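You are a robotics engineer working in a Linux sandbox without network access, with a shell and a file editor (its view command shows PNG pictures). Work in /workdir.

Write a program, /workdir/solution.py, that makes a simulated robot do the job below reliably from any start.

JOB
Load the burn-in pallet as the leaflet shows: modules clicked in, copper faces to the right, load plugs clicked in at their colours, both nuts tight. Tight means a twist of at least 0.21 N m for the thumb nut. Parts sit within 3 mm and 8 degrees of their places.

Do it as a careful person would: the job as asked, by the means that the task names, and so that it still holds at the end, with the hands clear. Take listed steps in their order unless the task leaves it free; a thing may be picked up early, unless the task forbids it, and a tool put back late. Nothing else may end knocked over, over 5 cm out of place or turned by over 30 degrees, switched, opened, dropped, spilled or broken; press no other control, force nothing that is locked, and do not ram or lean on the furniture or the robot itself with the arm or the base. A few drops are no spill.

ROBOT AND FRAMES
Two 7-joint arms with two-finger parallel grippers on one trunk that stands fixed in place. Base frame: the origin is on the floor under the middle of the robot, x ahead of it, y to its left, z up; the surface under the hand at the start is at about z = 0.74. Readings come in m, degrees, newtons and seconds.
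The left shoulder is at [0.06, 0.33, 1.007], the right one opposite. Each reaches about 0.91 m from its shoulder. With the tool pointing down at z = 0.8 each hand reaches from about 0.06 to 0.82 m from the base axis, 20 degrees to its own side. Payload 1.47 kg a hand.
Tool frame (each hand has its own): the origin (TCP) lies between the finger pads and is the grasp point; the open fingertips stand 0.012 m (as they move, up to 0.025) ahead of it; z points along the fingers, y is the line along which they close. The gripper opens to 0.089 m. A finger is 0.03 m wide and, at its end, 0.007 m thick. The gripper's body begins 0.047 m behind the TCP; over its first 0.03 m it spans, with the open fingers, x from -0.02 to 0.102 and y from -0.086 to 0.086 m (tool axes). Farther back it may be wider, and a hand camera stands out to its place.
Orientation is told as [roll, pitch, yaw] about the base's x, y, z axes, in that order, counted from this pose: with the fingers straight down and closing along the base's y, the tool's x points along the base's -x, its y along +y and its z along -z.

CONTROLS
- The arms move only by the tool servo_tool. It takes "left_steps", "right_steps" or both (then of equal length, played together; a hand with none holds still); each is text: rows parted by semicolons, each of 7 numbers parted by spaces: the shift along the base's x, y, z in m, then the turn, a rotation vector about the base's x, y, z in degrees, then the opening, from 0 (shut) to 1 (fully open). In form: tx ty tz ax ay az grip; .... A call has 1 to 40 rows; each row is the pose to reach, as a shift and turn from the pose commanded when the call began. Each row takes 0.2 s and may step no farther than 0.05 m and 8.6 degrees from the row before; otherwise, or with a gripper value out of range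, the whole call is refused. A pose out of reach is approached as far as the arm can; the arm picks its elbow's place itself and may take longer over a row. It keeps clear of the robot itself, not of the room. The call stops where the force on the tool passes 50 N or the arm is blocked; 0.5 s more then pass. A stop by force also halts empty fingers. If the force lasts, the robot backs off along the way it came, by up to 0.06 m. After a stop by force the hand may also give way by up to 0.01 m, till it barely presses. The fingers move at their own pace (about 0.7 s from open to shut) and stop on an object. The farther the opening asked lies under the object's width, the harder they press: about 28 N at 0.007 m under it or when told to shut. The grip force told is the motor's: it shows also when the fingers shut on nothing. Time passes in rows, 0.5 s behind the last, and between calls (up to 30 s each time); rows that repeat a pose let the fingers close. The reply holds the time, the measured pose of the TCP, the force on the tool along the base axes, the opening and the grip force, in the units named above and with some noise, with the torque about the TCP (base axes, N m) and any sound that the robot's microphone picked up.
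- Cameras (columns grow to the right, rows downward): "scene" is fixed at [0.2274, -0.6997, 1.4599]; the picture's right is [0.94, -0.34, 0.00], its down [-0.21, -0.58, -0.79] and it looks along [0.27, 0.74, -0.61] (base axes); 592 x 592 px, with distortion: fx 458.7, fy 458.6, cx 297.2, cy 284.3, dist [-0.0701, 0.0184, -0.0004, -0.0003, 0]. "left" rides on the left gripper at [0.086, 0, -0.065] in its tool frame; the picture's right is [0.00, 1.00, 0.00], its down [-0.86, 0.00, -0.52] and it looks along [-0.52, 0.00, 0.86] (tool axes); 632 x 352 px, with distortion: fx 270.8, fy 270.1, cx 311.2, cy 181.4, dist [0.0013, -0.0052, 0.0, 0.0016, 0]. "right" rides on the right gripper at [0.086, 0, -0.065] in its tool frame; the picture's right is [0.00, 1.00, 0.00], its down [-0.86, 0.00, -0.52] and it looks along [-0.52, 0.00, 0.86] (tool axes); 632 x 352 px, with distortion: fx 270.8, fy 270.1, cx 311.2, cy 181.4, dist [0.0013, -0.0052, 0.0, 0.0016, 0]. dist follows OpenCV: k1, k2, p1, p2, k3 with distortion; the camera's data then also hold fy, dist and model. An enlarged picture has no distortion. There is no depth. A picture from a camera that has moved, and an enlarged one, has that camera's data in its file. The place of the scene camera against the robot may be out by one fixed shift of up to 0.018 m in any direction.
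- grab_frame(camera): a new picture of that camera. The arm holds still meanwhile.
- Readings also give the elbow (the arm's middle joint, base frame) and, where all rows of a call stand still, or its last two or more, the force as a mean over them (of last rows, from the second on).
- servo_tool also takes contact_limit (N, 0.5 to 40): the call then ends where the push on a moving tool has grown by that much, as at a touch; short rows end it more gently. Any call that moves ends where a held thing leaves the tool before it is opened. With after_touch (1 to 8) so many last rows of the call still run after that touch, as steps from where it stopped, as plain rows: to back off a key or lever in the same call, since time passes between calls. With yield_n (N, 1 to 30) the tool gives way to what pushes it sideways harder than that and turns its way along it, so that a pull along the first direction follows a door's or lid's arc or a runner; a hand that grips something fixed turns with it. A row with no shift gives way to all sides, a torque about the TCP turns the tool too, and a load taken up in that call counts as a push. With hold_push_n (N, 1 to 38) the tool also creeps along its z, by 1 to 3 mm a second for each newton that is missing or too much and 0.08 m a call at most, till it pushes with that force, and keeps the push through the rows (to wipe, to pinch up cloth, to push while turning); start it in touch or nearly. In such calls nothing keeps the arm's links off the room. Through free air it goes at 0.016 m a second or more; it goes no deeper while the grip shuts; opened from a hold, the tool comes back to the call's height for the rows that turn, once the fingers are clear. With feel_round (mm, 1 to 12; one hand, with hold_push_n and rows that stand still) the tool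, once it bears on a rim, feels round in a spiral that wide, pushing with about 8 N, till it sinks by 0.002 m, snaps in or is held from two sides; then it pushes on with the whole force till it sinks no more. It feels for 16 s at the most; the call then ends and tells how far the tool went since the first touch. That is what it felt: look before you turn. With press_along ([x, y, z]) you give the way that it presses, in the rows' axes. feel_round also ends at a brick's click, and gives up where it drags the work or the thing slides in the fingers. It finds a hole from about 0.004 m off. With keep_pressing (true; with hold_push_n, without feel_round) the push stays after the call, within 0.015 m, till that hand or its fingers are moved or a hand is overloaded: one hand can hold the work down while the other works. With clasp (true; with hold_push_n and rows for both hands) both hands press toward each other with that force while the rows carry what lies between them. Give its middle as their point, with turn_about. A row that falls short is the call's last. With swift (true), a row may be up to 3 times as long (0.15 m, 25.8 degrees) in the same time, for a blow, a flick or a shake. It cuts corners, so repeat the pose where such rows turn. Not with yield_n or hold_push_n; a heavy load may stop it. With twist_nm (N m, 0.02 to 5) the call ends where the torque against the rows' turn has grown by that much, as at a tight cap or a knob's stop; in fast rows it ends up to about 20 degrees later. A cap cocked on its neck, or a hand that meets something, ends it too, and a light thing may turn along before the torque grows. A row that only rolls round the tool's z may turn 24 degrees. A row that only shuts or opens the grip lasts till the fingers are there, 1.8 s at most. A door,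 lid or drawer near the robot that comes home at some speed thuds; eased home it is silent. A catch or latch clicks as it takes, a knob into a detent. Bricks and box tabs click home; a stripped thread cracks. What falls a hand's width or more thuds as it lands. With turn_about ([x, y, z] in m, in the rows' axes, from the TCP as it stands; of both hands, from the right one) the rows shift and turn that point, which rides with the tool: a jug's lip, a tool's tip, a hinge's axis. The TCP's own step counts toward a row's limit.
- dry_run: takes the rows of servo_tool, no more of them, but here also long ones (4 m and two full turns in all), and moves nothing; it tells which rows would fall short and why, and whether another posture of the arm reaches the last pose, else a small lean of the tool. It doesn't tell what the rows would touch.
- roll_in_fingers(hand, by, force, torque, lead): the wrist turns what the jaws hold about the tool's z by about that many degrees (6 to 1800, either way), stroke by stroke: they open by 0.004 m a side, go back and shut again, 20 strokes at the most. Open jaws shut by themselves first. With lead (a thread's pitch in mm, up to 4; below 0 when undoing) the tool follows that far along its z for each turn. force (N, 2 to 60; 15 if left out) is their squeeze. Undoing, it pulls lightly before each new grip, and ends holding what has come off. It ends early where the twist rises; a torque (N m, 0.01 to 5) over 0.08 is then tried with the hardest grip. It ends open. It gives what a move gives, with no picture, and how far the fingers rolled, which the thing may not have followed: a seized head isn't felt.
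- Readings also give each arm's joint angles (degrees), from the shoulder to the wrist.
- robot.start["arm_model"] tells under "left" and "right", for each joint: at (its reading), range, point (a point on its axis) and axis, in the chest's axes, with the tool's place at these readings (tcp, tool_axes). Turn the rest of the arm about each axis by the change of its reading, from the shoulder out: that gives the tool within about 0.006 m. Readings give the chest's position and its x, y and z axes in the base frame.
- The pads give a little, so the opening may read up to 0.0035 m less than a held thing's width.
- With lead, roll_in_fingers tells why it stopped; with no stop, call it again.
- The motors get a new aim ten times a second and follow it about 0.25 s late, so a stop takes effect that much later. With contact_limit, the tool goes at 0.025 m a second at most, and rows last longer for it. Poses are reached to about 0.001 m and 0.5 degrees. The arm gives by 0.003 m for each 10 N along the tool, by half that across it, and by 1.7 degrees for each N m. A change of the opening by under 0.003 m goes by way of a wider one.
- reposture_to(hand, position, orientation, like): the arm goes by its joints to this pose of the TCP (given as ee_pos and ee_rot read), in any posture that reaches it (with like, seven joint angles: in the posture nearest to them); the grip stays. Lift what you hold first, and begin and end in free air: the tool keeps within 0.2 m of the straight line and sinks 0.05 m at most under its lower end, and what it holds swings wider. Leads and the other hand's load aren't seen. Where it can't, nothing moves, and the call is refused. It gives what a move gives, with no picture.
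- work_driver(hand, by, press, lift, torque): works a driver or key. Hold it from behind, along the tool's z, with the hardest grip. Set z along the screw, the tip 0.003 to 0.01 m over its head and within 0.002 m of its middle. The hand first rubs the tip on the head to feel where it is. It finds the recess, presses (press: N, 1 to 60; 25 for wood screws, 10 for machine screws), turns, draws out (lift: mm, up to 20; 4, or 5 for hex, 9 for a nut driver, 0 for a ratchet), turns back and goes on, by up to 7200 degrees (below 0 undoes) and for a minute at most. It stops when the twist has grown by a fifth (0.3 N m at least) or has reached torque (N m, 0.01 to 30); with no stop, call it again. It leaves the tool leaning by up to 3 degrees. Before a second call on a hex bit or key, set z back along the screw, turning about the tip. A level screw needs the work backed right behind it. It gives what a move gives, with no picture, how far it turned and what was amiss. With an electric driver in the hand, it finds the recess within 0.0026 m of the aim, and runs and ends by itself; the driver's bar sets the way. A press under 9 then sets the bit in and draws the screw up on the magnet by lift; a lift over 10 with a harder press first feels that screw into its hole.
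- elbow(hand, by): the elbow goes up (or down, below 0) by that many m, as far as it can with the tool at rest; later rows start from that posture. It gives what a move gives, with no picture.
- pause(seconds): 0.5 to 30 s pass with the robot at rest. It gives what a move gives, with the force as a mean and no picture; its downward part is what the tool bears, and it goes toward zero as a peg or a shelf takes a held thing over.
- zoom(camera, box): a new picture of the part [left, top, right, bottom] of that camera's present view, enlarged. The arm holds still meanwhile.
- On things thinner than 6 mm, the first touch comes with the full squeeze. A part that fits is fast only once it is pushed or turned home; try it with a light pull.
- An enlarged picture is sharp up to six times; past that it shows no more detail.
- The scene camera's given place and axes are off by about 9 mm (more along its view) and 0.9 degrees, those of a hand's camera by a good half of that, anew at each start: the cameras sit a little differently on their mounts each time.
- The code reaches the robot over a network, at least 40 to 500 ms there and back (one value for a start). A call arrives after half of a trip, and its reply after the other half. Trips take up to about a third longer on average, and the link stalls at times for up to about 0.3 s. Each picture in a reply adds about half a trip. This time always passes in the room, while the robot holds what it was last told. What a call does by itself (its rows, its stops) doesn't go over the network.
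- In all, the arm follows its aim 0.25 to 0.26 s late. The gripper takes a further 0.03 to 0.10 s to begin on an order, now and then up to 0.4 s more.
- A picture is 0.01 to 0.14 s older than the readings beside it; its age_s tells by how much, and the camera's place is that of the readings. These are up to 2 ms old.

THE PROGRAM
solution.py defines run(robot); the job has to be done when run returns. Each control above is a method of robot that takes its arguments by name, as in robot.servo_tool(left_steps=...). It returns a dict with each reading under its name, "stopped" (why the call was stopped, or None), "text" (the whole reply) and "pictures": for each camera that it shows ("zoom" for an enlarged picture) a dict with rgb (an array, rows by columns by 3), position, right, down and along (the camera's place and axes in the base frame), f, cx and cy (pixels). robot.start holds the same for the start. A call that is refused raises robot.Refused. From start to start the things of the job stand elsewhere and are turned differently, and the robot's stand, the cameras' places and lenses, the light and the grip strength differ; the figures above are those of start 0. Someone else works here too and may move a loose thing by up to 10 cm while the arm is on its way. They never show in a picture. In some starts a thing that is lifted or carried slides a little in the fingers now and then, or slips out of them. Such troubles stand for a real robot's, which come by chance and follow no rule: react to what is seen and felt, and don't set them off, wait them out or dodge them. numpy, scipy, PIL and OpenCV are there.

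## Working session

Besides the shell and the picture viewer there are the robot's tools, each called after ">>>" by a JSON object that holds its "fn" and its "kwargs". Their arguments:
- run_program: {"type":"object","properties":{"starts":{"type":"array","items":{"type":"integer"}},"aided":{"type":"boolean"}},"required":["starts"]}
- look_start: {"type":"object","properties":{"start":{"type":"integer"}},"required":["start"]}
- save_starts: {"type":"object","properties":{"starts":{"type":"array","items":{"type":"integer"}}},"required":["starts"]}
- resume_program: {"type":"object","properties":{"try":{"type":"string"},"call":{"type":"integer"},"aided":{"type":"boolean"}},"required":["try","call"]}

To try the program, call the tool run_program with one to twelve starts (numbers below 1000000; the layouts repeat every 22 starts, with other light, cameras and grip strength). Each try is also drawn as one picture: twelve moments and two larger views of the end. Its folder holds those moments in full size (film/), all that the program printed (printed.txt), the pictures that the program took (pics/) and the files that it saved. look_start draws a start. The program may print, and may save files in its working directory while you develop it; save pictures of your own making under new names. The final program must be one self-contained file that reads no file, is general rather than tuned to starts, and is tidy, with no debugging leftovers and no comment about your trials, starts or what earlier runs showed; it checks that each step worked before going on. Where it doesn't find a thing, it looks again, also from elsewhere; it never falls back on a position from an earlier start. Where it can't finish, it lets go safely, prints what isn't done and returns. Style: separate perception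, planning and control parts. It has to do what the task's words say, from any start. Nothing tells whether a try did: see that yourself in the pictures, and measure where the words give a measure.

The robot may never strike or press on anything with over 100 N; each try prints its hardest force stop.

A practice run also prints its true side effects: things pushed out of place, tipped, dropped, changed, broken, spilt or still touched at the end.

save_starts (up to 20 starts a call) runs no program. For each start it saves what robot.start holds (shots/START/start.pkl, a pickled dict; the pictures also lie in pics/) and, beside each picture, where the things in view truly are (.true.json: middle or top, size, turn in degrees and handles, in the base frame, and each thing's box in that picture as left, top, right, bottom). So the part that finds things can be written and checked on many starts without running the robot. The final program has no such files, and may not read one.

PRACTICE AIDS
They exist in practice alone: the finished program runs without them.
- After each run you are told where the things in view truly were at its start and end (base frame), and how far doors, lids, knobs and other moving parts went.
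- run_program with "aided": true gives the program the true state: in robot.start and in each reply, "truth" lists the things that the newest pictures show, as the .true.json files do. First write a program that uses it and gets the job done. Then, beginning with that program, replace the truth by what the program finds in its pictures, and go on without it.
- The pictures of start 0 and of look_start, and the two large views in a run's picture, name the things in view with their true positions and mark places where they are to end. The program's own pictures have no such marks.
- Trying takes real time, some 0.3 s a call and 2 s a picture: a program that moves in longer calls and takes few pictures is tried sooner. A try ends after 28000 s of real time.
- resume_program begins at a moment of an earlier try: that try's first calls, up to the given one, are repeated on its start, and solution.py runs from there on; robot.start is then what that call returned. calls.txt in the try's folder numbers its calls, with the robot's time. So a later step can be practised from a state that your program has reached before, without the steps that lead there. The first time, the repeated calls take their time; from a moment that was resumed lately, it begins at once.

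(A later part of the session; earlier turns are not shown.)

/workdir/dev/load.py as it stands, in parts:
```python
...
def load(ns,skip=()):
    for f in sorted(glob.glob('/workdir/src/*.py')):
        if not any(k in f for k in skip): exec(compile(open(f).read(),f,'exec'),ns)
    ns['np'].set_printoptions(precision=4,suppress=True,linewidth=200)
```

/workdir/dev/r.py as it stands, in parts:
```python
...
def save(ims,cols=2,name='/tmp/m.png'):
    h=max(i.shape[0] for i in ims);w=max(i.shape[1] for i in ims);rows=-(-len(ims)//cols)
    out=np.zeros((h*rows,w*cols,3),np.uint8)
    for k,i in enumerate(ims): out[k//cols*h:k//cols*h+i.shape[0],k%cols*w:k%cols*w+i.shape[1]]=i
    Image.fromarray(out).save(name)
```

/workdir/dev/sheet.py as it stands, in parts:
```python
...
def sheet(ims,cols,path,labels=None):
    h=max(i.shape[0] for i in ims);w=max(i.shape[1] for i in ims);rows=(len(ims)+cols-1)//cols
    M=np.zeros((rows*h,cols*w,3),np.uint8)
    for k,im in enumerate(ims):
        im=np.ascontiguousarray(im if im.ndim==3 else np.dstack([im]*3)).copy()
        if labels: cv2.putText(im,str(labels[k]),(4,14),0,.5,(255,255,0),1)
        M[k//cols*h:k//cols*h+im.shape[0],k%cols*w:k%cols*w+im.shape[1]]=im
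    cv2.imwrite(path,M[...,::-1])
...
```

```bash
cd /workdir && ls runs/030_start14311/pics | head -20; ls runs/030_start14311/pics | tail -5; cat dev/harness.py; cat dev/lasts.py; cat src/50_arm.py
```

```text
000_left.json
000_left.png
000_right.json
000_right.png
000_scene.json
000_scene.png
005_zoom.json
005_zoom.png
007_zoom.json
007_zoom.png
010_zoom.json
010_zoom.png
012_zoom.json
012_zoom.png
014_zoom.json
014_zoom.png
017_zoom.json
017_zoom.png
022_zoom.json
022_zoom.png
638_zoom.png
640_zoom.json
640_zoom.png
668_zoom.json
668_zoom.png
def tilt_of(R): return np.degrees(np.arccos(np.clip(-R[2, 2], -1, 1)))


# ---- development harness (not part of the final program) ----
import os as _os, pickle as _pickle, time as _time, traceback as _tb, functools as _ft
np.set_printoptions(precision=1, suppress=True, linewidth=220)
_KINDS = {k.name: k for k in (PALLET, RACK, *PARTS)}


def _f(v):
    if isinstance(v, Pose): return 'P(%s y%.1f t%.1f)' % (' '.join('%.1f' % x for x in v.p * 1e3), split_rotation(v.R)[1] if v.R[2, 2] < 0 else v.yaw, min(tilt_of(v.R), 180 - tilt_of(v.R)))
    if isinstance(v, Thing): return '%s@%s' % (v, _f(v.pose))
    if isinstance(v, Stop): return 'Stop(%s o%.0f%s)' % (_f(v.tool), v.opening * 1e3, ' out %s' % (v.way_out * 1e3) if v.way_out[:2].any() else '')
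    if isinstance(v, Carry): return 'Carry(%s %s w%.0f c%.1f %s %s)' % (v.use, v.hand, v.width * 1e3, v.cost, _f(v.pick), _f(v.place))
    if isinstance(v, Kind): return v.name
    if isinstance(v, (float, np.floating)): return '%.3f' % v
    if isinstance(v, np.ndarray): return str(v * 1e3) if v.size < 5 else 'arr'
    if isinstance(v, (list, tuple)): return '[%s]' % ' '.join(map(_f, v)) if len(v) < 4 else '[%d]' % len(v)
    if isinstance(v, (str, int, bool, np.bool_, np.integer)) or v is None: return str(v)
    return '.'


def _d(a, b, about=np.zeros(3)):
    return 'd%s r%s' % ((b(about) - a(about)) * 1e3, rotation_vector(b.R @ a.R.T))


class _Spy:
    def __init__(s, robot):
        s.r, s.start, s.Refused, s.n, s.t = robot, robot.start, robot.Refused, 0, 0
        s.f, s.rec, s.truth, s.job, s.t0 = open('log.txt', 'w'), open('replies.pkl', 'wb'), [], None, _time.time()

    torque = False
    def log(s, *a): print(*a, file=s.f, flush=True)

    def __getattr__(s, name):
        def call(**kw):
            s.n += 1
            try: r = getattr(s.r, name)(**kw)
            except s.Refused as e:
                s.log('  #%d %s REFUSED %s' % (s.n, name, e)); raise
            _pickle.dump((s.n, name, kw, {k: v for k, v in r.items() if k not in ('pictures', 'arm_model')}), s.rec); s.rec.flush()
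            if r.get('truth'): s.truth = r['truth']
            h = kw.get('hand') or kw.get('camera') or ('left' if 'left_steps' in kw else 'right')
            if name == 'zoom': s.log('  #%d zoom %s' % (s.n, h[0]), r.get('heard') or ''); return r
            s.t = r['time_s']
            if s.torque: s.log('  = torque', r[h + '_ft_torque'], r['stopped'])
            rows = kw.get(h + '_steps', '').count(';') + 1
            opts = ' '.join('%s=%s' % (k[:7], v) for k, v in kw.items() if k in ('contact_limit', 'hold_push_n', 'feel_round', 'by', 'twist_nm'))
            more = [l[:150] for l in r['text'].split('\n') if not l.startswith(('left_', 'right_', 'chest', 'time_s', 'left joints', 'right joints', 'stops so far', 'truth'))]
            more = [l.replace('the force on the tool changed by as much as was asked; the commanded pose now lies on the row\'s line, as far along as the tool got', 'TOUCH')[:130] for l in more]
            s.log('  #%d %.0fs %s %s n%d %s' % (s.n, s.t, name[:5], h[0], rows, opts), np.array(r[h + '_ee_pos']) * 1e3, r[h + '_ee_rot'], 'F', np.array(r.get(h + '_mean force') or r[h + '_force']), 'w%.1f' % (r[h + '_gripper_width'] * 1e3), 'q', np.int32(r[h + '_joint angles']) if name[:5] == 'repos' or rows > 12 else '', more or '')
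            return r
        return call


def _state(job):
    B, m = job.bench, job.mover
    return dict(floor=B.floor, sockets=B.sockets, surface=np.packbits(B.surface), leaflets=np.uint8(B.leaflets * 500), clutter=np.uint8(B.clutter * 500 + .5),
                things=[(x.kind.name, x.pose.p, x.pose.R, x.colour, x.holder and x.holder.kind.name) for x in B.things], active=m.arm and m.arm.hand,
                arms={h: dict(mount=(a.camera.mount.p, a.camera.mount.R), shift=a.camera.shift, gains=a.camera.gains, aim=(a.aim.p, a.aim.R), doubt=a.doubt, clicks=a.clicks, opening=a.opening, offsets=a.offsets) for h, a in m.arms.items()})


def _restore(job, D):
    th, m = D['things'], job.mover
    B = m.bench = Bench(Pose(*th[0][1:3]), D['sockets']); B.floor = D['floor']
    B.surface = np.unpackbits(D['surface'])[:B.surface.size].reshape(B.surface.shape) > 0
    B.leaflets, B.clutter = np.float32(D['leaflets']) / 500, np.float32(D['clutter']) / 500
    first = _pickle.load(open('/workdir/runs/%s/state_%d.pkl' % (DEV['try'], min(int(p[6:-4]) for p in _os.listdir('/workdir/runs/' + DEV['try']) if p.startswith('state_'))), 'rb'))
    B.clutter, now = np.float32(first['clutter']) / 500, B.clutter; B.map_foreign(PARTS); B.clutter = now
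    things = [Thing(_KINDS[name], Pose(p, R), c) for name, p, R, c, h in th[1:]]
    B.things += things
    for t, e in zip(things, th[1:]): t.holder = B.of_kind(_KINDS[e[4]])[0] if e[4] else None
    for h, a in m.arms.items():
        d = D['arms'][h]; a.camera.mount, a.camera.shift, a.camera.gains = Pose(*d['mount']), d['shift'], d['gains']
        a.aim, a.doubt, a.opening, a.offsets = Pose(*d['aim']), d['doubt'], d['opening'], d['offsets']; a.clicks = d.get('clicks', 0)
    m.arm = D['active'] and m.arms[D['active']]


def _trace(spy, owner, name, after=None):
    fn = owner[name] if isinstance(owner, dict) else getattr(owner, name)

    @_ft.wraps(fn)
    def traced(*a, **kw):
        t0, args = _time.process_time(), a if isinstance(owner, dict) else a[1:]
        text = ' '.join(_f(v) for v in args)
        if after is None: spy.log('>', name, text)
        try: r = fn(*a, **kw)
        except (Mishap, Stuck) as e:
            if not hasattr(e, 'told'): e.told = 1; spy.log('!! MISHAP', e, _f(getattr(e, 'where', None)))
            raise
        if after: 
            more = after(r, *a)
            if more is not None: spy.log('  =', name, more, 'cpu%.1f' % (_time.process_time() - t0))
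        return r
    owner.__setitem__(name, traced) if isinstance(owner, dict) else setattr(owner, name, traced)


def _odd_setup(job, kind, spy):
    """Practice: sets a part down gently in an unusual pose and forgets it."""
    B = job.bench; rng = DEV.setdefault('rng', np.random.default_rng(int(B.pallet.pose.p[0] * 1e7) + DEV.get('seed', 0)))
    things = B.loose(kind, next_seat(B, kind)[1])
    tag = (kind.name, len(B.empty_seats(kind)))
    if not things or kind is BAR or DEV.get('tag') == tag or kind.name not in DEV.get('kinds', kind.name): return
    DEV['tag'] = tag
    if rng.random() * 100 > DEV['odd']: return
    thing = things[rng.integers(len(things))]; planner = Planner(B, thing); start = planner.start(); relief = B.relief(0.0, without=[thing])
    for _ in range(60):
        on_edge = rng.random() < 0.6
        rest = kind.rests[rng.integers(len(kind.rests))]
        if on_edge:
            k = rng.integers(2); local = rng.uniform(-1, 1, 3) * (170, 85, 0); local[k] = np.sign(local[k]) * ((170, 85)[k] + rng.uniform(2, 7))
            x, y, _ = B.pallet.pose(local * MM)
        else: x, y = rng.uniform(.3, .65), rng.uniform(-.35, .45)
        if not on_edge and rest is kind.rests[0]: continue
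        pose = kind.resting(rest, x, y, B.floor + 0.014 * on_edge, rng.uniform(0, 360))
        if FINE_CHART.lookup(relief, pose(part_points(kind))).max() > (0.0145 if on_edge else 0) or x < .27: continue
        carry = plan_carry(start, planner.site(pose))
        if carry:
            spy.log('== ODD', _f(thing), 'edge' * on_edge, _f(pose), 'up', pose.R[2])
            job.handler.run(thing, carry, None)
            job.handler.lose(thing, 'practice pose')


_real_run = run


def run(robot):
    spy, G = _Spy(robot), globals()
    spy.n = DEV.get('call', 0) if robot.start['time_s'] > 0 else 0

    def truth_of(kind, pose):
        near = [(np.linalg.norm((pose(kind.middle) - t['centre'])[:2]), i) for i, t in enumerate(spy.truth) if kind.name in t['name']]
        if not near or min(near)[0] > .12: return ''
        t = spy.truth[min(near)[1]]
        return 'truth-est %s yaw %s tilt %s' % ((t['centre'] - pose(kind.middle)) * 1e3, t.get('yaw'), t.get('tilt'))
    for owner, names in ((Handler, ('run', 'nudge', 'fit', 'set_down', 'slide', 'screw_on', 'secure')), (Scout, ('survey', 'refresh', 'find', 'find_pallet', 'look_round')), (Mover, ('park',))):
        for name in names: _trace(spy, owner, name)
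    _trace(spy, Handler, 'free_hand', lambda r, *a: _f(r) if r else None)
    for name in ('is_fast', 'run_down', 'prove_tight', 'push_home'): _trace(spy, Handler, name, lambda r, *a: str(r))
    _trace(spy, Bench, 'hunt', lambda r, B, kind, colour, views, point, reach: '%s %s at %s reach %.2f views %d -> %s' % (colour, kind.name, _f(point), reach, len(views), ' | '.join('%.2f %s up %s %s' % (m, _f(t.middle), t.pose.R[2] * 100, truth_of(kind, t.pose)) for t in best_guesses(r, .3)[:3] for m in [m for m, u in r if u is t])))
    _trace(spy, Bench, 'take_in', lambda r, B, t, v: '%s seated %s' % (_f(t), t.holder is not None))
    def slid(r, looks, held, view): return 'n %d %s' % (len(looks.edges), 'same' if r is held else 'SLID ' + _d(view.tool * held, view.tool * r))
    _trace(spy, G, 'pose_in_fingers', slid)
    _trace(spy, G, 'calibrate', lambda r, g, c, o: '%s mount %s' % (_f(r), _d(Pose(), c[0].camera.mount)))
    _trace(spy, Nudger, 'plan', lambda r, n: r and '%s presses %s c%.1f %s %s' % (r.hand, r.presses, r.cost, _f(r.start), _f(r.shift)) or 'None')
    _trace(spy, G, 'plan_next', lambda r, *a: _f(a[2]))
    def load_spy(r, h):
        L = h.mover.load
        return '%s %s' % (L.thing, truth_of(L.thing.kind, r.tool * L.held))
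    _trace(spy, Handler, 'look_at_load', load_spy)
    _trace(spy, G, 'squared_by_pads', lambda r, planned, actual: 'actual %s kept %s' % (_d(planned, actual), _d(planned, r)))
    _trace(spy, Handler, 'insert', lambda r, h, tool, f: '%s off %s clicks %d' % (_f(r), (h.bench.pallet.pose.R.T @ (h.arm.pose.p - tool.p)) * 1e3, h.arm.clicks))
    add = Bench.add
    def add_spy(B, found, views, caution):
        found = list(found); add(B, found, views, caution)
        if found: spy.log('  = add: lacking', [(k.name, len(B.lacking(k))) for k in (RACK, *PARTS) if B.lacking(k)], ' '.join('%s:%.2f%s' % (t.kind.name[-4:], m, '*' * (t in B.things)) for m, t in sorted(found, key=lambda e: -e[0]) if m > .3))
    Bench.add = add_spy
    last = {}
    settle, follow = G['refit'], Bench.follow_pallet
    def settle_spy(*a, **kw):
        last['fit'] = settle(*a, **kw); last['from'] = a[1]; return last['fit']
    G['refit'] = settle_spy
    told = lambda r, B, t, v, *a: '%s %s views %d match %.2f %s %s' % (t, r, len(v), last['fit'][1], _d(last['from'], last['fit'][0], t.kind.middle), truth_of(t.kind, last['fit'][0]))
    _trace(spy, Bench, 'confirm', told); _trace(spy, Bench, 'shows', told)
    def follow_spy(B, views):
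        before = B.pallet.pose; r = follow(B, views); c = B.covers(B.pallet)
        spy.log('  = follow_pallet', r, _d(before, B.pallet.pose), 'sup %.2f n %d' % (edge_support(PALLET.shape, B.pallet.pose, views, c), sum(s.count for s in scan_edges(PALLET.shape, B.pallet.pose, views, MM, c))))
        return r
    Bench.follow_pallet = follow_spy
    advance, do = Job.advance, Job.do
    def advance_spy(job, kind):
        spy.log('== ADVANCE', kind.name, 'call', spy.n, 't %.0f real %.0f cpu %.0f' % (spy.t, _time.time() - spy.t0, _time.process_time()))
        _pickle.dump(_state(job), open('state_%d.pkl' % spy.n, 'wb'))
        DEV['count'] = DEV.get('count', 0) + 1
        if kind.name == DEV.get('until') or DEV['count'] > DEV.get('most', 999) or spy.t > DEV.get('cap', 2600): raise Stuck('dev stop')
        if DEV.get('odd') and job.bench.empty_seats(kind): _odd_setup(job, kind, spy)
        B = job.bench
        if DEV.get('nudge') and len(B.empty_seats(kind)) in (1, 4) and DEV.get('ntag') != (kind.name, len(B.empty_seats(kind))):
            things = B.loose(kind, next_seat(B, kind)[1])
            if things:
                DEV['ntag'] = (kind.name, len(B.empty_seats(kind)))
                job.handler.nudge(min(things, key=lambda t: np.linalg.norm(t.middle - B.pallet.middle)))
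        return advance(job, kind)
    Job.advance = advance_spy
    load_all = Job.load_all
    Job.load_all = lambda job, kind: load_all(job, kind) if kind.name in DEV.get('only', kind.name) else None
    if DEV.get('fresh'):
        spy.start = dict(robot.start, **{k: v for k, v in robot.pause(seconds=0.5).items() if k != 'pictures'})
        survey = Scout.survey
        def survey_fresh(self):
            survey(self); B = self.bench
            B.things.append(Thing(MODULE, B.pallet.pose * FITTINGS[MODULE].seat(104), holder=B.pallet)); self.mover.arms['left'].clicks = 1
            spy.job.doubts.append(np.array([.62, -.07, .8]))
        Scout.survey = survey_fresh
    elif robot.start['time_s'] > 0:
        Scout.survey = lambda self: None
        def do_resumed(job):
            _restore(job, _pickle.load(open('/workdir/runs/%s/state_%d.pkl' % (DEV['try'], DEV['call']), 'rb')))
            replies = open('/workdir/runs/%s/replies.pkl' % DEV['try'], 'rb')
            while True:
                n, name, kw, r = _pickle.load(replies)
                if name != 'zoom':
                    for a in job.mover.arms.values(): a.reply = r
                if n >= DEV['call']: break
            jump, Arm.jump = Arm.jump, lambda *a: setattr(Arm, 'jump', jump) if a[0].hand == 'right' else None
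            do(job)
        Job.do = do_resumed
        if 'left_ee_pos' not in robot.start: spy.start = dict(robot.start, **{h + k: v for h in SHOULDER for k, v in (('_ee_pos', [0, 0, 0]), ('_ee_rot', [0, 0, 0]))})
    def loud(name):
        fn = getattr(Job, name)
        def stage(job):
            spy.job = job
            try: return fn(job)
            except (Stuck, Mishap): raise
            except Exception:
                spy.log(_tb.format_exc()); print('CRASH', _tb.format_exc()[-600:]); raise
        setattr(Job, name, stage)
    loud('do'); loud('finish')
    proof = Handler.prove_tight
    def proof_spy(h):
        spy.torque = True
        if DEV.get('unscrew') and len(spy.job.tight) == 0 and not DEV.get('did'):
            DEV['did'] = 1; a = h.arm; spy.log('== BREAKAWAY before proof'); a.set_fingers(0.0)
            for k in range(10): a._servo([a.aim.turned(turn(Z_AXIS, 0.25 if k < 6 else 3))] * 2)
            a.aim = a.reading; spy.log('== TIGHTEN')
            for k in range(24): a._servo([a.aim.turned(turn(Z_AXIS, -1.0 if a._read('ft_torque')[2] < .3 else -.15))] * 2)
            a.aim = a.reading
        r = proof(h); spy.torque = False
        return r
    Handler.prove_tight = proof_spy
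    try: _real_run(spy)
    except Exception:
        spy.log(_tb.format_exc()); print('CRASH', _tb.format_exc()[-600:])
    import resource; spy.log('== MEM', resource.getrusage(resource.RUSAGE_SELF).ru_maxrss // 1024)
    spy.log('== END t %.0f real %.0f cpu %.0f' % (spy.t, _time.time() - spy.t0, _time.process_time()))
"""The last hand pictures of tries."""
import sys,glob,numpy as np,cv2,os
from PIL import Image
rows=[]
for d in sys.argv[1:]:
    fs=sorted(glob.glob(d+'/pics/*_zoom.png'),key=lambda p:int(os.path.basename(p).split('_')[0]))[-3:]
    im=np.hstack([np.array(Image.open(f).convert('RGB'))[:351] for f in fs]);cv2.putText(im,d.split('/')[-1],(4,16),0,.6,(255,255,0),2);rows.append(im)
Image.fromarray(np.vstack(rows)).save('/tmp/lasts.png')
# =============================================================================
# Control: one arm
# =============================================================================

FULL_OPENING = 0.089
FAST, STEADY, FINE = 0.047, 0.008, 0.002
ROW_TURN, CALL_ROWS, CALL_TURN = 8.2, 40, 160.0
TREMOR_BY_STEP = ((FINE, STEADY, FAST), (0.0005, 0.0009, 0.0024))
STIFFNESS, LIGHT_TOUCH = 1400.0, 3.0
WHOLE_PICTURE = [0, 0, 632, 352]


class Arm:
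    """Moves one hand through absolute poses and keeps its latest readings.

    Rows count from the commanded pose, which the robot does not tell. It is tracked as the aim, with
    a doubt (m) that says how much the readings, which tremble with each move, may correct it.
    """

    def __init__(self, robot, hand):
        self.robot, self.hand, self.camera = robot, hand, Camera()
        self.reply, self.offsets, self.clicks = robot.start, [], 0
        self.aim, self.doubt, self.opening = self.reading, 0.001, FULL_OPENING

    def _read(self, name):
        return self.reply[f"{self.hand}_{name}"]

    @property
    def reading(self):
        turned = Rotation.from_euler("xyz", self._read("ee_rot"), degrees=True).as_matrix()
        return Pose(self._read("ee_pos"), turned @ TOOL_DOWN)

    @property
    def offset(self):
        """What to add to the arm's readings so that they agree with its camera's places."""
        return self.camera.shift + (np.median(self.offsets[-25:], axis=0) if self.offsets else 0.0)

    @property
    def pose(self):
        return self.reading.shifted(self.offset)

    @property
    def target(self):
        """The pose that the arm was last told to hold."""
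        return self.aim.shifted(self.offset)

    @property
    def joints(self):
        return np.array(self._read("joint angles"))

    @property
    def is_twisted(self):
        """Whether the wrist has folded over the wrong way, so that it cannot follow the usual paths."""
        return self.joints[5] < best_postures(self.hand, [self.pose])[0][0, 5] - 70

    @property
    def width(self):
        return self._read("gripper_width")

    @property
    def force(self):
        return np.array(self.reply.get(f"{self.hand}_mean force") or self._read("force"))

    @property
    def stopped(self):
        return self.reply["stopped"] or ""

    def _note(self, reply):
        """Keep a reply, and count the catches that were heard to take, less those heard to let go."""
        self.reply, heard = reply, str(reply.get("heard", ""))
        self.clicks += heard.count("snap") + heard.count("click") - heard.count("pop")

    def _servo(self, poses, **options):
        grip = np.clip(self.opening / FULL_OPENING, 0.0, 1.0)
        rows = [(*(pose.p - self.aim.p), *rotation_vector(pose.R @ self.aim.R.T), grip) for pose in poses]
        text = "; ".join(" ".join(f"{value:.5f}" for value in row) for row in rows)
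        self._note(self.robot.servo_tool(**{f"{self.hand}_steps": text}, **options))

    def _track(self, path):
        """Update the aim after a call along a path; True if the hand got to its end."""
        distance, angle = path[-1].gap(self.reading)
        if "on the row's line" in self.stopped:
            self.aim, self.doubt = nearest_on(path, self.reading.p), np.hypot(self.doubt, 0.0005)
            return False
        if self.stopped or distance > 0.012 + 2 * self.doubt or angle > 3.0:
            self.aim, self.doubt = self.reading, 0.004
            return False
        steps = [max(shift, 0.004 * degrees) for shift, degrees in map(Pose.gap, path, path[1:])]
        tremor = np.interp(max([step for step in steps if step > 1e-4][-3:], default=FAST), *TREMOR_BY_STEP)
        trust = self.doubt ** 2 / (self.doubt ** 2 + tremor ** 2 + (np.linalg.norm(self.force) / STIFFNESS) ** 2 / 2)
        self.aim, self.doubt = path[-1].toward(self.reading, trust), np.hypot(self.doubt * np.sqrt(1 - trust), 0.0001)
        return True

    def follow(self, path, step=FAST, **options):
        """Move through the poses of a path; True if the hand arrived."""
        rows = [pose.shifted(-self.offset) for pose in path]
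        while rows:
            rows = evenly_spaced([self.aim, *rows], step, ROW_TURN)
            call = list(itertools.takewhile(lambda pose: self.aim.gap(pose)[1] < CALL_TURN, rows[:CALL_ROWS]))
            rows = rows[len(call):]
            self._servo(call, **options)
            if not self._track([self.aim, *call]):
                return False
        return True

    def creep(self, path, force=LIGHT_TOUCH):
        """Move slowly through the poses of a path; False if something was met on the way."""
        return self.follow(path, 0.005, contact_limit=force)

    def jump(self, pose):
        """Go to a pose by the joints, into the easiest posture; False if the robot refuses."""
        aim = pose.shifted(-self.offset)
        angles = Rotation.from_matrix(aim.R @ TOOL_DOWN).as_euler("xyz", degrees=True)
        try:
            self._note(self.robot.reposture_to(hand=self.hand, position=aim.p.tolist(), orientation=angles.tolist(),
                                               like=best_postures(self.hand, [pose])[0][0].tolist()))
        except self.robot.Refused:
            return False
        self.doubt = 0.0002
        return self._track([aim, aim])

    def set_fingers(self, opening):
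        self.opening = opening
        self._servo([self.aim] * 2)

    def feel_round(self, force):
        """Feel for the way down past a rim, push on with a force, then ease off."""
        self._servo([self.aim] * 3, hold_push_n=force, press_along=[0, 0, -1], feel_round=4)
        if "the measured one" in self.stopped:
            self.aim, self.doubt = self.reading, 0.0007
        else:
            self.aim, self.doubt = Pose(self.reading.p - self.force / STIFFNESS, self.aim.R), 0.0015
            self.follow([Pose(self.pose.p, self.aim.R)], STEADY)

    def push(self, force):
        """Push down a short way, until a force is met."""
        self.creep([self.target.raised(-FINE * k) for k in range(1, 9)], force)

    def bear_down(self):
        """Change any pull on the load into a light push, so that opening the fingers does not lift it."""
        self.follow([self.target.raised(min(self.force[2] - 1.5, 0.0) / STIFFNESS)], FINE / 2)

    def roll(self, degrees, torque):
        """Turn a nut along its thread; returns how far the fingers rolled, and whether they met the torque."""
        self._note(self.robot.roll_in_fingers(hand=self.hand, by=degrees, force=15, torque=torque,
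                                              lead=float(np.sign(degrees)) * THREAD_PITCH))
        self.aim, self.doubt, self.opening = self.reading, 0.001, self.width
        return abs(float(self.reply.get("fingers rolled", 0.0))), "torque asked for" in self.stopped

    def twist(self, torque):
        """Turn clockwise with the hardest grip until it is met, then wind up; True once the hand holds a torque at rest."""
        self.set_fingers(0.0)
        self._servo([self.aim.turned(turn(Z_AXIS, -degrees)) for degrees in range(1, 21)], twist_nm=torque)
        for _ in range(10):
            if self._read("ft_torque")[2] < torque:
                self._servo([self.aim.turned(turn(Z_AXIS, -0.25))] * 2)
        self.aim, self.doubt = self.reading, 0.001
        return self._read("ft_torque")[2] >= torque

    def look(self):
        view = View(self.robot.zoom(camera=self.hand, box=WHOLE_PICTURE)["pictures"]["zoom"], self.camera, self.width)
        self.offsets.append(view.tool.p - self.camera.shift - self.reading.p)
        return view
```

```bash
cd /workdir && cat src/23_fittings.py src/38_held.py; cat src/52_mover.py
```

```text
@dataclass(frozen=True)
class Fitting:
    """How a kind of part goes in: its seats (mm, on the pallet), the way from the first touch to the
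    seat (mm), the most that the tool may be tilted, the push (N), whether it clicks, and how far it is
    then screwed down (mm)."""
    xs: tuple
    y: float
    z: float
    entry: float
    tilt: float
    push: float
    clicks: bool = False
    thread: float = 0.0

    @property
    def locks(self):
        return self.clicks or self.thread > 0

    def seat(self, x):
        return Pose(np.array([x, self.y, self.z]) * MM)


FITTINGS = {
    MODULE: Fitting(SLOT_X, ROW_Y, 18, entry=16, tilt=30, push=20, clicks=True),
    SINK: Fitting(SLOT_X, ROW_Y, 26, entry=34, tilt=30, push=8),
    PLUG: Fitting(SLOT_X, SOCKET_Y, 30, entry=14, tilt=66, push=12, clicks=True),
    SLEEVE: Fitting(STUD_X, ROW_Y, 14, entry=92, tilt=30, push=8),
    BAR: Fitting((0,), ROW_Y, 80, entry=26, tilt=12, push=8),
    NUT: Fitting(STUD_X, ROW_Y, 100.3, entry=6, tilt=0, push=6, thread=8.3),
}
THREAD_PITCH = 1.25
# =============================================================================
# Perception: parts in the fingers
# =============================================================================

PAD_MIDDLE = 0.014 * Z_AXIS
CLEAR_GAIN = 0.12


def squared_by_pads(planned, actual):
    """A part's pose in the tool frame once the pads have shut on it: centred and square between them."""
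    error = actual * planned.inverse()
    slide = (error(PAD_MIDDLE) - PAD_MIDDLE) * (1, 0, 1)
    return planned.turned(turn(Y_AXIS, rotation_vector(error.R)[1]), PAD_MIDDLE).shifted(slide)


def learn_looks(kind, held, view):
    """A shape made of the edges that a view shows on a part in the fingers: its outline, print and all."""
    pixels = np.argwhere(view.edge_pixels & ~view.fingers)
    eye = (view.tool * held).inverse() * view.pose
    rays = unit(np.insert((pixels[:, ::-1] - view.centre) / view.f, 2, 1.0, axis=1)) @ eye.R.T
    depths = np.minimum(*(first_hits(eye.p, rays, kind.shape.solids + [[-more], [more]]) + 2 * more for more in (0.0, 1.4 * MM)))
    keep = np.flatnonzero(depths < 0.2)
    keep = keep[::1 + len(keep) // 400]
    angles = np.angle(edge_directions(view.smooth)[tuple(pixels[keep].T)]) / 2
    across = np.column_stack([np.sin(angles), np.cos(angles), 0 * angles]) @ eye.R.T
    looks = Shape(1.0)
    looks.trace((eye.p + rays[keep] * depths[keep, None]) / MM, np.cross(across, eye.R[:, 2]), across, -rays[keep])
    return looks.finish()


def pose_in_fingers(looks, held, view):
    """A part's pose in the tool frame, which stays as it was unless the view clearly shows that it has slid.

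    Between the pads a part can only slide, most likely downward, and swing about the line along which they close.
    """
    tool, before = view.tool, view.tool * held
    closing = tool.R[:, 1]
    sideways = unit(np.cross(closing, Z_AXIS))
    axes = np.column_stack([sideways, closing, np.cross(sideways, closing)])
    unmoved = fit_shape(looks, before, [view], slack((0.0002, 0, 0.0002), (0, 0.2, 0), axes), (1, 0.7))
    to_beat = edge_support(looks, unmoved, [view]) + CLEAR_GAIN
    if to_beat > 0.85 or len(looks.edges) < 30:
        return held
    directions, samples = ndimage.gaussian_filter(edge_directions(view.smooth), 1.0), []
    slides = np.array(list(grid(range(-9, 10), [0], range(-14, 7)))) * MM
    for swing in range(-20, 21, 2):
        pose = before.turned(turn(closing, swing), tool(PAD_MIDDLE))
        points, tangents = pose(looks.edges[::2, :3]) + (slides @ axes.T)[:, None], looks.edges[::2, 3:6] @ pose.R.T
        odds = 0.012 * np.abs(slides[:, 0]) / MM + 0.004 * np.abs(slides[:, 2]) / MM + 0.02 * abs(swing)
        scores = view.edge_agreement(directions, points, tangents).mean(axis=1) - odds
        samples.append((scores.max(), swing, odds[scores.argmax()], pose.shifted(axes @ slides[scores.argmax()])))
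    for *_, odds, pose in sorted(samples)[-4:]:
        pose = fit_shape(looks, pose, [view], slack((0.0003, 0, 0.001), (0, 0.1, 0), axes), (1, 0.7))
        merit = edge_support(looks, pose, [view]) - odds
        if merit > to_beat:
            held, to_beat = tool.inverse() * pose, merit
    return held
# =============================================================================
# Control: getting about
# =============================================================================


class Mishap(Exception):
    """A step did not work; the bench has to be looked at again round a point."""

    def __init__(self, what, where):
        super().__init__(what)
        self.where = np.array(where)


class Stuck(Exception):
    """The job cannot be finished."""


@dataclass
class Load:
    """A part in the fingers: its width, its pose in the tool frame, and how it looks to the hand's camera."""
    thing: Thing
    width: float
    held: Pose
    looks: Shape


class Mover:
    """Takes one hand at a time about the bench, with its load, while the other is parked."""

    def __init__(self, robot):
        self.arms = {hand: Arm(robot, hand) for hand in SHOULDER}
        self.arm = self.bench = self.load = None

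    def surroundings(self):
        """The points that ride with the tool, the relief that they have to clear, and its floor."""
        arm, load = self.arm, self.load
        points = hand_points(round(max(arm.opening, arm.width), 3), round(arm.width, 3))
        if load:
            points = np.vstack([points, load.held(part_points(load.thing.kind))])
        if not self.bench:
            return points, np.zeros(FINE_CHART.shape), ROUGH_FLOOR
        return points, self.bench.relief(ROUTE_MARGIN, without=[load.thing] if load else []), self.bench.floor

    def use(self, hand):
        if self.arm is not self.arms[hand]:
            self.park()
            self.arm = self.arms[hand]
        return self.arm

    def park(self):
        if self.arm:
            self._cross(PARKED[self.arm.hand])
            self.arm.jump(PARKED[self.arm.hand])
            self.arm = None

    def check_load(self):
        """Note where the load is now, or raise a mishap if it has left the fingers."""
        load = self.load
        if load:
            load.thing.pose = self.arm.pose * load.held
            if self.arm.width < load.width - 0.006:
                self.load = None
                self.bench.forget(load.thing)
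                raise Mishap(f"the {load.thing} slipped out of the fingers", load.thing.middle)

    def _cross(self, goal):
        """Go over everything toward a pose; returns the pose reached, or None if the arm fell short."""
        arm = self.arm
        path = plan_route(arm.hand, arm.target, arm.joints[6], goal, *self.surroundings())
        arrived = arm.follow(path + path[-1:])
        self.check_load()
        return path[-1] if arrived else None

    def go(self, goal):
        """Go to a pose in free air, feeling the way where that lies low."""
        arm = self.arm
        reached = self._cross(goal)
        if not reached or (arm.is_twisted and not self.load):
            self.park()
            reached = self.use(arm.hand) and self._cross(goal)
        if not reached or (reached.gap(goal)[0] > 0.001 and not arm.creep([goal, goal])):
            self.check_load()
            self.rise()
            raise Mishap("the way is blocked", goal.p)
        self.check_load()

    def hover(self, tool, least=HOVER):
        """Go to just above a pose."""
        self.go(hover_over(tool, *self.surroundings(), least))

    def rise(self, least=0.0):
        """Go straight up until hand and load are clear of everything."""
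        start = self.arm.target
        top = hover_over(start, *self.surroundings(), least)
        self.arm.follow([start.toward(top, 0.004 / max(top.p[2] - start.p[2], 0.004)), top, top], STEADY)
        self.check_load()

    def reach_in(self, stop):
        """Feel the way from above to a stop with the fingers open; True if they got there."""
        arm, gate, way = self.arm, stop.gate, unit(stop.way_out)
        arm.creep([gate.raised(arm.target.p[2] - gate.p[2]), gate, *(stop.tool.shifted(FINE * k * way) for k in (3, 2, 1, 0))])
        return dot(arm.pose.p - stop.tool.p, way) < 0.0035

    def withdraw(self, stop):
        """Open the fingers, draw them off the part at a stop, and rise."""
        arm, self.load = self.arm, None
        arm.set_fingers(stop.opening)
        if stop.way_out[:2].any():
            way = unit(stop.way_out)
            arm.follow([arm.target.shifted(way * max(dot(stop.gate.p - arm.target.p, way), 0.0))], STEADY)
        self.rise(HOVER)

    def look_from(self, pose):
        self.go(pose)
        return self.arm.look()
```

```bash
cd /workdir && cat > dev/sheet2.py <<'E'
import sys,glob,numpy as np,cv2,os
from PIL import Image
d=sys.argv[1];a,b=int(sys.argv[2]),int(sys.argv[3]);cols=int(sys.argv[4]) if len(sys.argv)>4 else 6
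fs=[f for f in sorted(glob.glob(d+'/pics/*_zoom.png'),key=lambda p:int(os.path.basename(p).split('_')[0])) if a<=int(os.path.basename(f).split('_')[0])<=b]
w=1896//cols;h=w*352//632
ims=[]
for f in fs:
    im=cv2.resize(np.array(Image.open(f).convert('RGB')),(w,h),interpolation=cv2.INTER_AREA);cv2.putText(im,os.path.basename(f).split('_')[0],(4,16),0,.6,(255,255,0),2);ims.append(im)
while len(ims)%cols: ims.append(0*ims[0])
Image.fromarray(np.vstack([np.hstack(ims[i:i+cols]) for i in range(0,len(ims),cols)])).save('/tmp/sheet.png');print(len(fs))
E
ls runs/029_start9903/pics/*zoom.png | wc -l; ls runs/029_start9903/pics/ | tail -2; wc -l runs/029_start9903/calls.txt; python3 dev/sheet2.py runs/029_start9903 300 520
```

```text
144
658_zoom.json
658_zoom.png
620 runs/029_start9903/calls.txt
51
```

View /tmp/sheet.png

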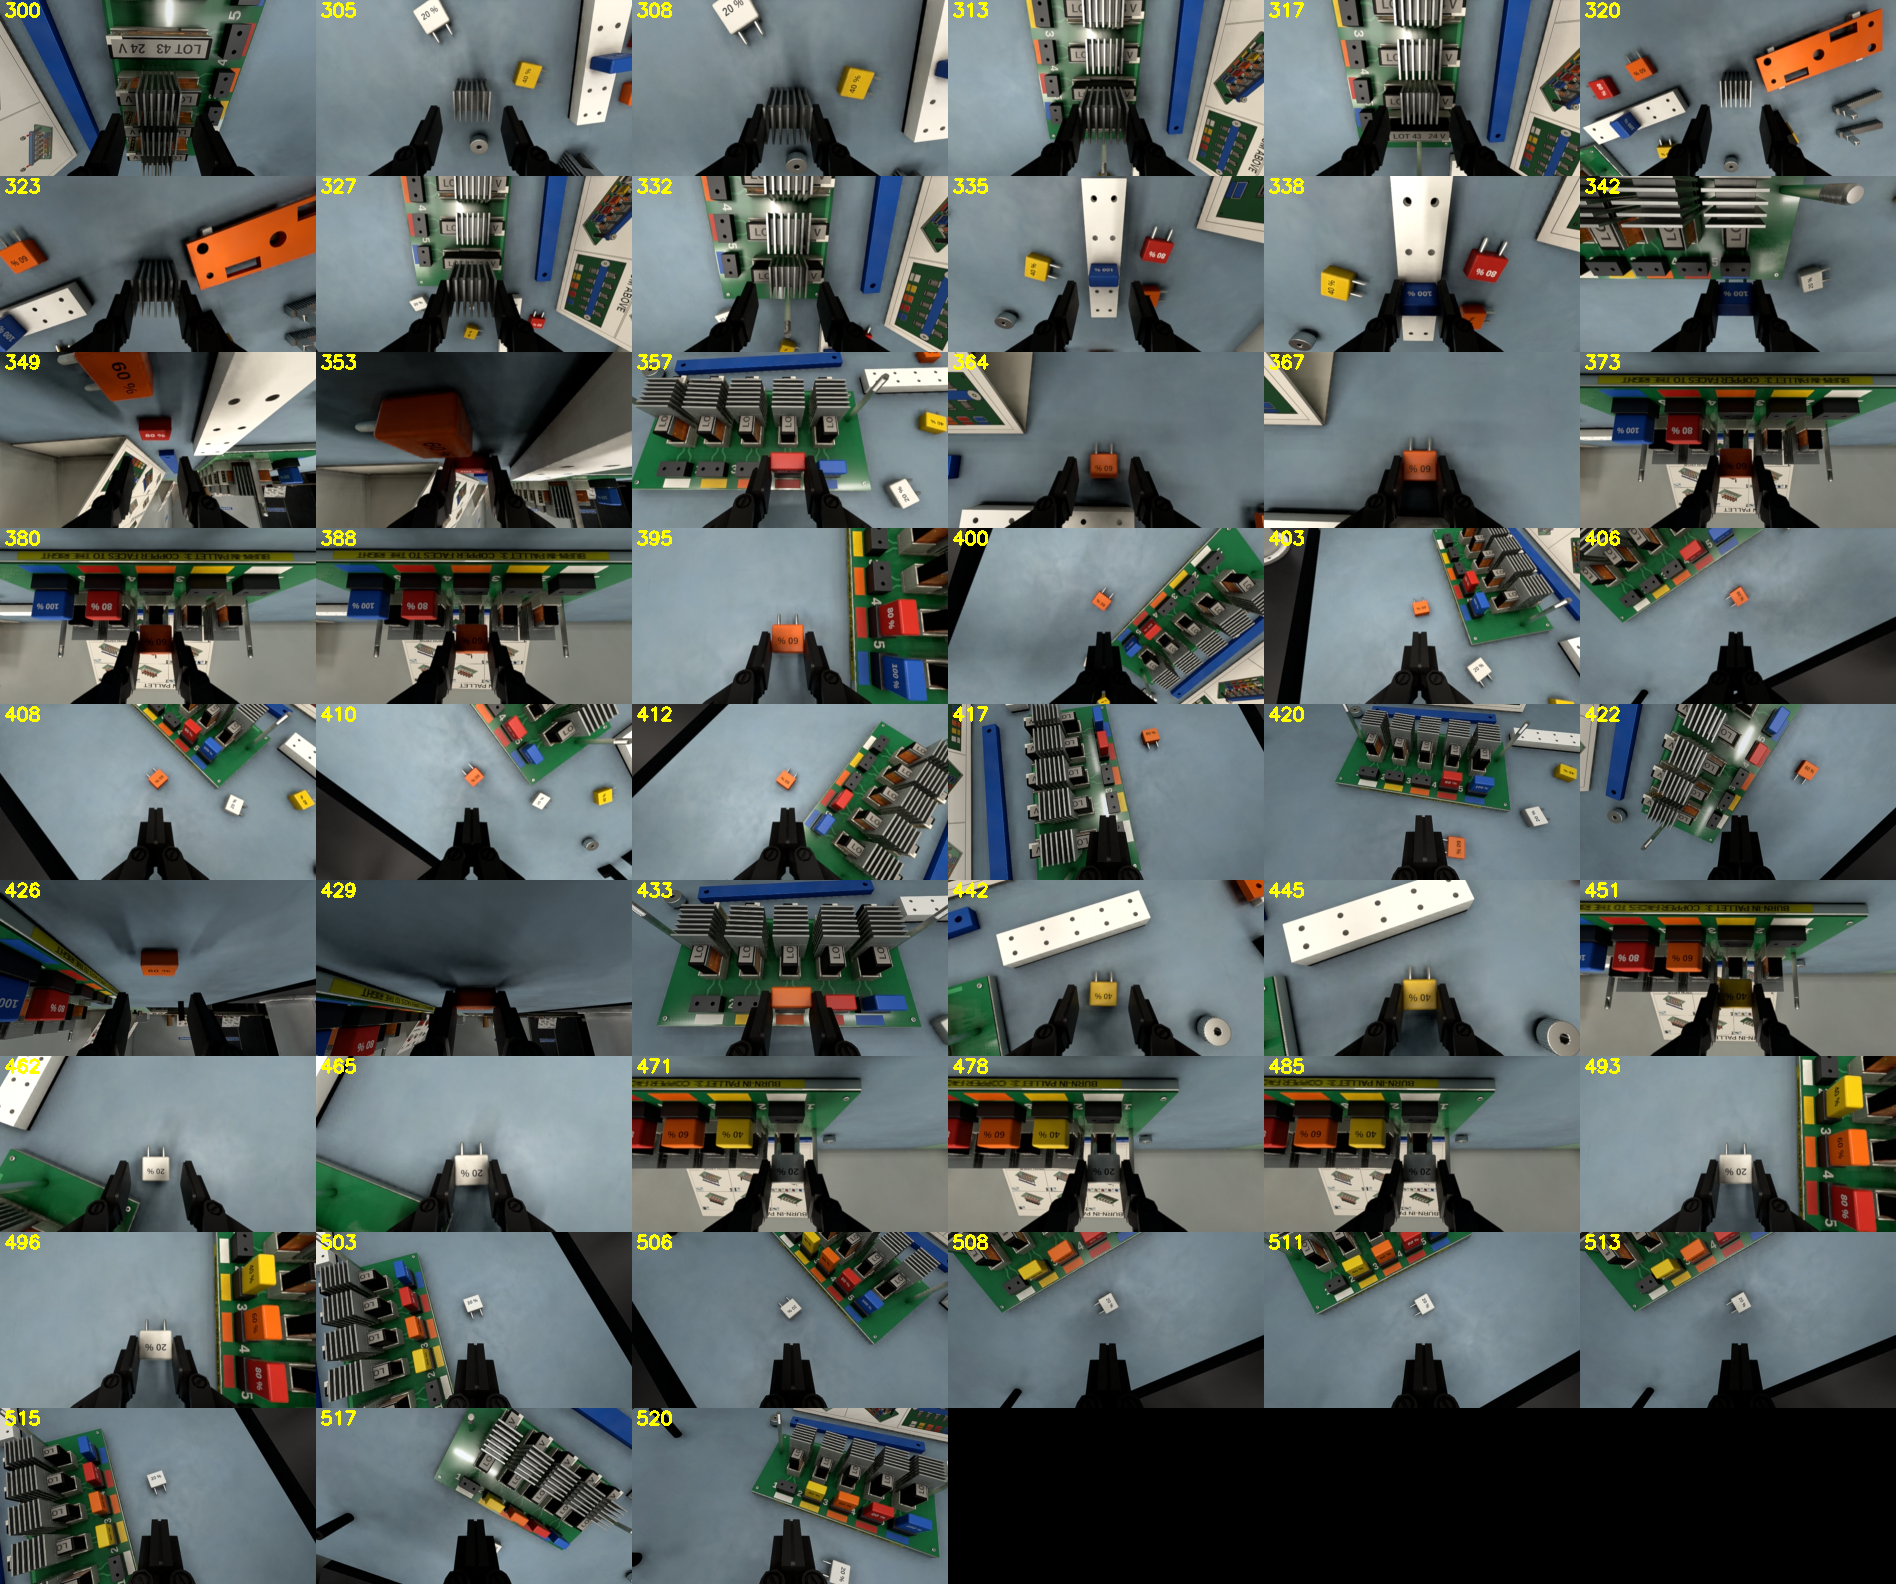

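```bash
cd /workdir && cat > /tmp/p.py <<'E'
import sys,json,numpy as np
d=sys.argv[1]
np.set_printoptions(precision=1,suppress=True)
for n in sys.argv[2:]:
    j=json.load(open(f'{d}/pics/{int(n):03d}_zoom.json'))
    j=j.get('camera',j) if isinstance(j.get('camera'),dict) else j
    p=np.array(j['position']);r,dn,al=[np.array(j[k]) for k in('right','down','along')]
    z=-0.52*dn+0.854*al; x=-0.854*dn-0.52*al; z/=np.linalg.norm(z)
    tcp=p-0.086*x+0.065*z
    print(n,'cam',p*1e3,'tcp',tcp*1e3,'tilt %.1f'%np.degrees(np.arccos(-z[2])),'z',z*100, j.get('of') or j.get('name'))
E
cat runs/029_start9903/pics/373_zoom.json; python3 /tmp/p.py runs/029_start9903 364 367 373 380 388 395 433 442 445 451 462 465 471 478 485 493; awk 'NR>=345 && NR<=470' runs/029_start9903/calls.txt | tr '\n' ';'
```

```text
{"position": [0.4123, 0.1329, 0.8137], "right": [0.0407, 0.9992, 0.0041], "down": [0.1564, -0.0104, 0.9876], "along": [0.9869, -0.0396, -0.1567], "f": 264.4, "cx": 313.0, "cy": 181.0, "age_s": 0.029}364 cam [ 773.9 -223.5  907.3] tcp [ 749.9 -223.7  802.2] tilt 40.1 z [ 64.4   0.8 -76.5] None
367 cam [ 773.7 -223.7  876.1] tcp [ 749.8 -224.2  771. ] tilt 40.1 z [ 64.4   1.8 -76.5] None
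373 cam [412.3 132.9 813.7] tcp [517.4 128.5 837.1] tilt 49.7 z [ 76.2  -2.8 -64.7] None
380 cam [412.4 133.5 813.1] tcp [517.5 129.  836.8] tilt 49.8 z [ 76.3  -3.2 -64.5] None
388 cam [412.6 133.8 813.9] tcp [517.7 129.4 837.4] tilt 49.7 z [ 76.2  -3.1 -64.7] None
395 cam [432.3  61.7 905.8] tcp [432.4  38.  800.6] tilt 40.2 z [  0.4  64.6 -76.3] None
433 cam [523.1 128.2 945.2] tcp [518.1 128.4 837.5] tilt 50.2 z [ 76.8  -3.  -63.9] None
442 cam [ 616.7 -173.7  907.1] tcp [ 594.4 -166.1  801.9] tilt 40.3 z [ 60.9 -21.7 -76.3] None
445 cam [ 616.7 -174.6  875.5] tcp [ 594.6 -166.5  770.3] tilt 40.3 z [ 60.3 -23.3 -76.3] None
451 cam [413.6 184.9 814.1] tcp [518.7 180.9 837.6] tilt 49.7 z [ 76.2  -2.7 -64.7] None
462 cam [504.4 -89.9 907.5] tcp [496.6 -67.3 802.4] tilt 40.1 z [ 21.8 -60.6 -76.5] None
465 cam [504.6 -91.1 875.6] tcp [497.6 -68.2 770.5] tilt 40.1 z [ 19.8 -61.3 -76.5] None
471 cam [416.8 237.9 813.1] tcp [521.9 233.7 836.9] tilt 49.8 z [ 76.4  -2.6 -64.5] None
478 cam [417.5 237.1 812.3] tcp [522.5 233.  836.2] tilt 49.9 z [ 76.5  -2.8 -64.4] None
485 cam [417.  236.3 812.4] tcp [521.9 232.5 836.7] tilt 50.1 z [ 76.7  -2.6 -64.1] None
493 cam [433.2 114.9 904.9] tcp [433.6  91.  799.8] tilt 40.1 z [ -0.2  64.4 -76.5] None
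345 851.0 s servo_tool;346 856.5 s servo_tool;347 856.6 s zoom;348 858.8 s servo_tool;349 860.0 s servo_tool;350 861.8 s servo_tool;351 865.0 s servo_tool;352 865.1 s zoom;353 868.9 s servo_tool;354 869.9 s servo_tool;355 870.0 s zoom;356 875.6 s servo_tool;357 875.6 s zoom;358 882.7 s servo_tool;359 882.8 s zoom;360 885.0 s servo_tool;361 885.1 s zoom;362 889.5 s servo_tool;363 889.6 s zoom;364 898.2 s servo_tool;365 899.1 s servo_tool;366 899.9 s reposture_to;367 906.3 s servo_tool;368 906.4 s zoom;369 912.8 s servo_tool;370 913.8 s servo_tool;371 913.9 s zoom;372 918.3 s servo_tool;373 918.3 s zoom;374 922.4 s servo_tool;375 926.8 s servo_tool;376 926.8 s zoom;377 929.4 s servo_tool;378 930.6 s servo_tool;379 930.7 s zoom;380 932.1 s servo_tool;381 937.7 s servo_tool;382 941.7 s servo_tool;383 941.7 s zoom;384 945.5 s servo_tool;385 946.7 s servo_tool;386 948.3 s servo_tool;387 950.5 s servo_tool;388 954.6 s servo_tool;389 956.5 s reposture_to;390 960.7 s servo_tool;391 965.0 s servo_tool;392 965.1 s zoom;393 967.8 s servo_tool;394 969.1 s servo_tool;395 969.2 s zoom;396 970.6 s servo_tool;397 976.7 s servo_tool;398 978.5 s servo_tool;399 982.4 s servo_tool;400 982.5 s zoom;401 985.4 s servo_tool;402 993.3 s servo_tool;403 994.8 s servo_tool;404 1002.8 s servo_tool;405 1003.5 s servo_tool;406 1004.7 s servo_tool;407 1006.7 s servo_tool;408 1013.2 s servo_tool;409 1016.3 s servo_tool;410 1021.1 s servo_tool;411 1021.2 s zoom;412 1023.8 s servo_tool;413 1025.2 s servo_tool;414 1025.3 s zoom;415 1026.7 s servo_tool;416 1033.1 s servo_tool;417 1036.5 s servo_tool;418 1040.5 s servo_tool;419 1040.5 s zoom;420 1043.5 s servo_tool;421 1052.6 s servo_tool;422 1054.4 s servo_tool;423 1056.4 s servo_tool;424 1058.0 s servo_tool;425 1061.6 s servo_tool;426 1061.7 s zoom;427 1064.5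 s servo_tool;428 1073.5 s servo_tool;429 1075.2 s servo_tool;430 1077.2 s servo_tool;431 1078.8 s servo_tool;432 1082.3 s servo_tool;433 1082.4 s zoom;434 1085.3 s servo_tool;435 1094.4 s servo_tool;436 1096.2 s servo_tool;437 1098.2 s servo_tool;438 1103.7 s servo_tool;439 1109.1 s servo_tool;440 1109.2 s zoom;441 1111.2 s servo_tool;442 1115.7 s servo_tool;443 1115.8 s zoom;444 1118.8 s servo_tool;445 1120.0 s servo_tool;446 1121.7 s servo_tool;447 1127.3 s servo_tool;448 1130.8 s reposture_to;449 1137.2 s servo_tool;450 1137.3 s zoom;451 1144.3 s servo_tool;452 1145.3 s servo_tool;453 1145.3 s zoom;454 1149.8 s servo_tool;455 1149.8 s zoom;456 1155.7 s servo_tool;457 1155.8 s zoom;458 1157.6 s servo_tool;459 1157.7 s zoom;460 1162.1 s servo_tool;461 1162.2 s zoom;462 1171.7 s servo_tool;463 1171.7 s zoom;464 1174.3 s servo_tool;465 1175.3 s servo_tool;466 1175.4 s zoom;467 1179.6 s servo_tool;468 1180.6 s servo_tool;469 1180.7 s zoom;470 1186.8 s servo_tool;
```

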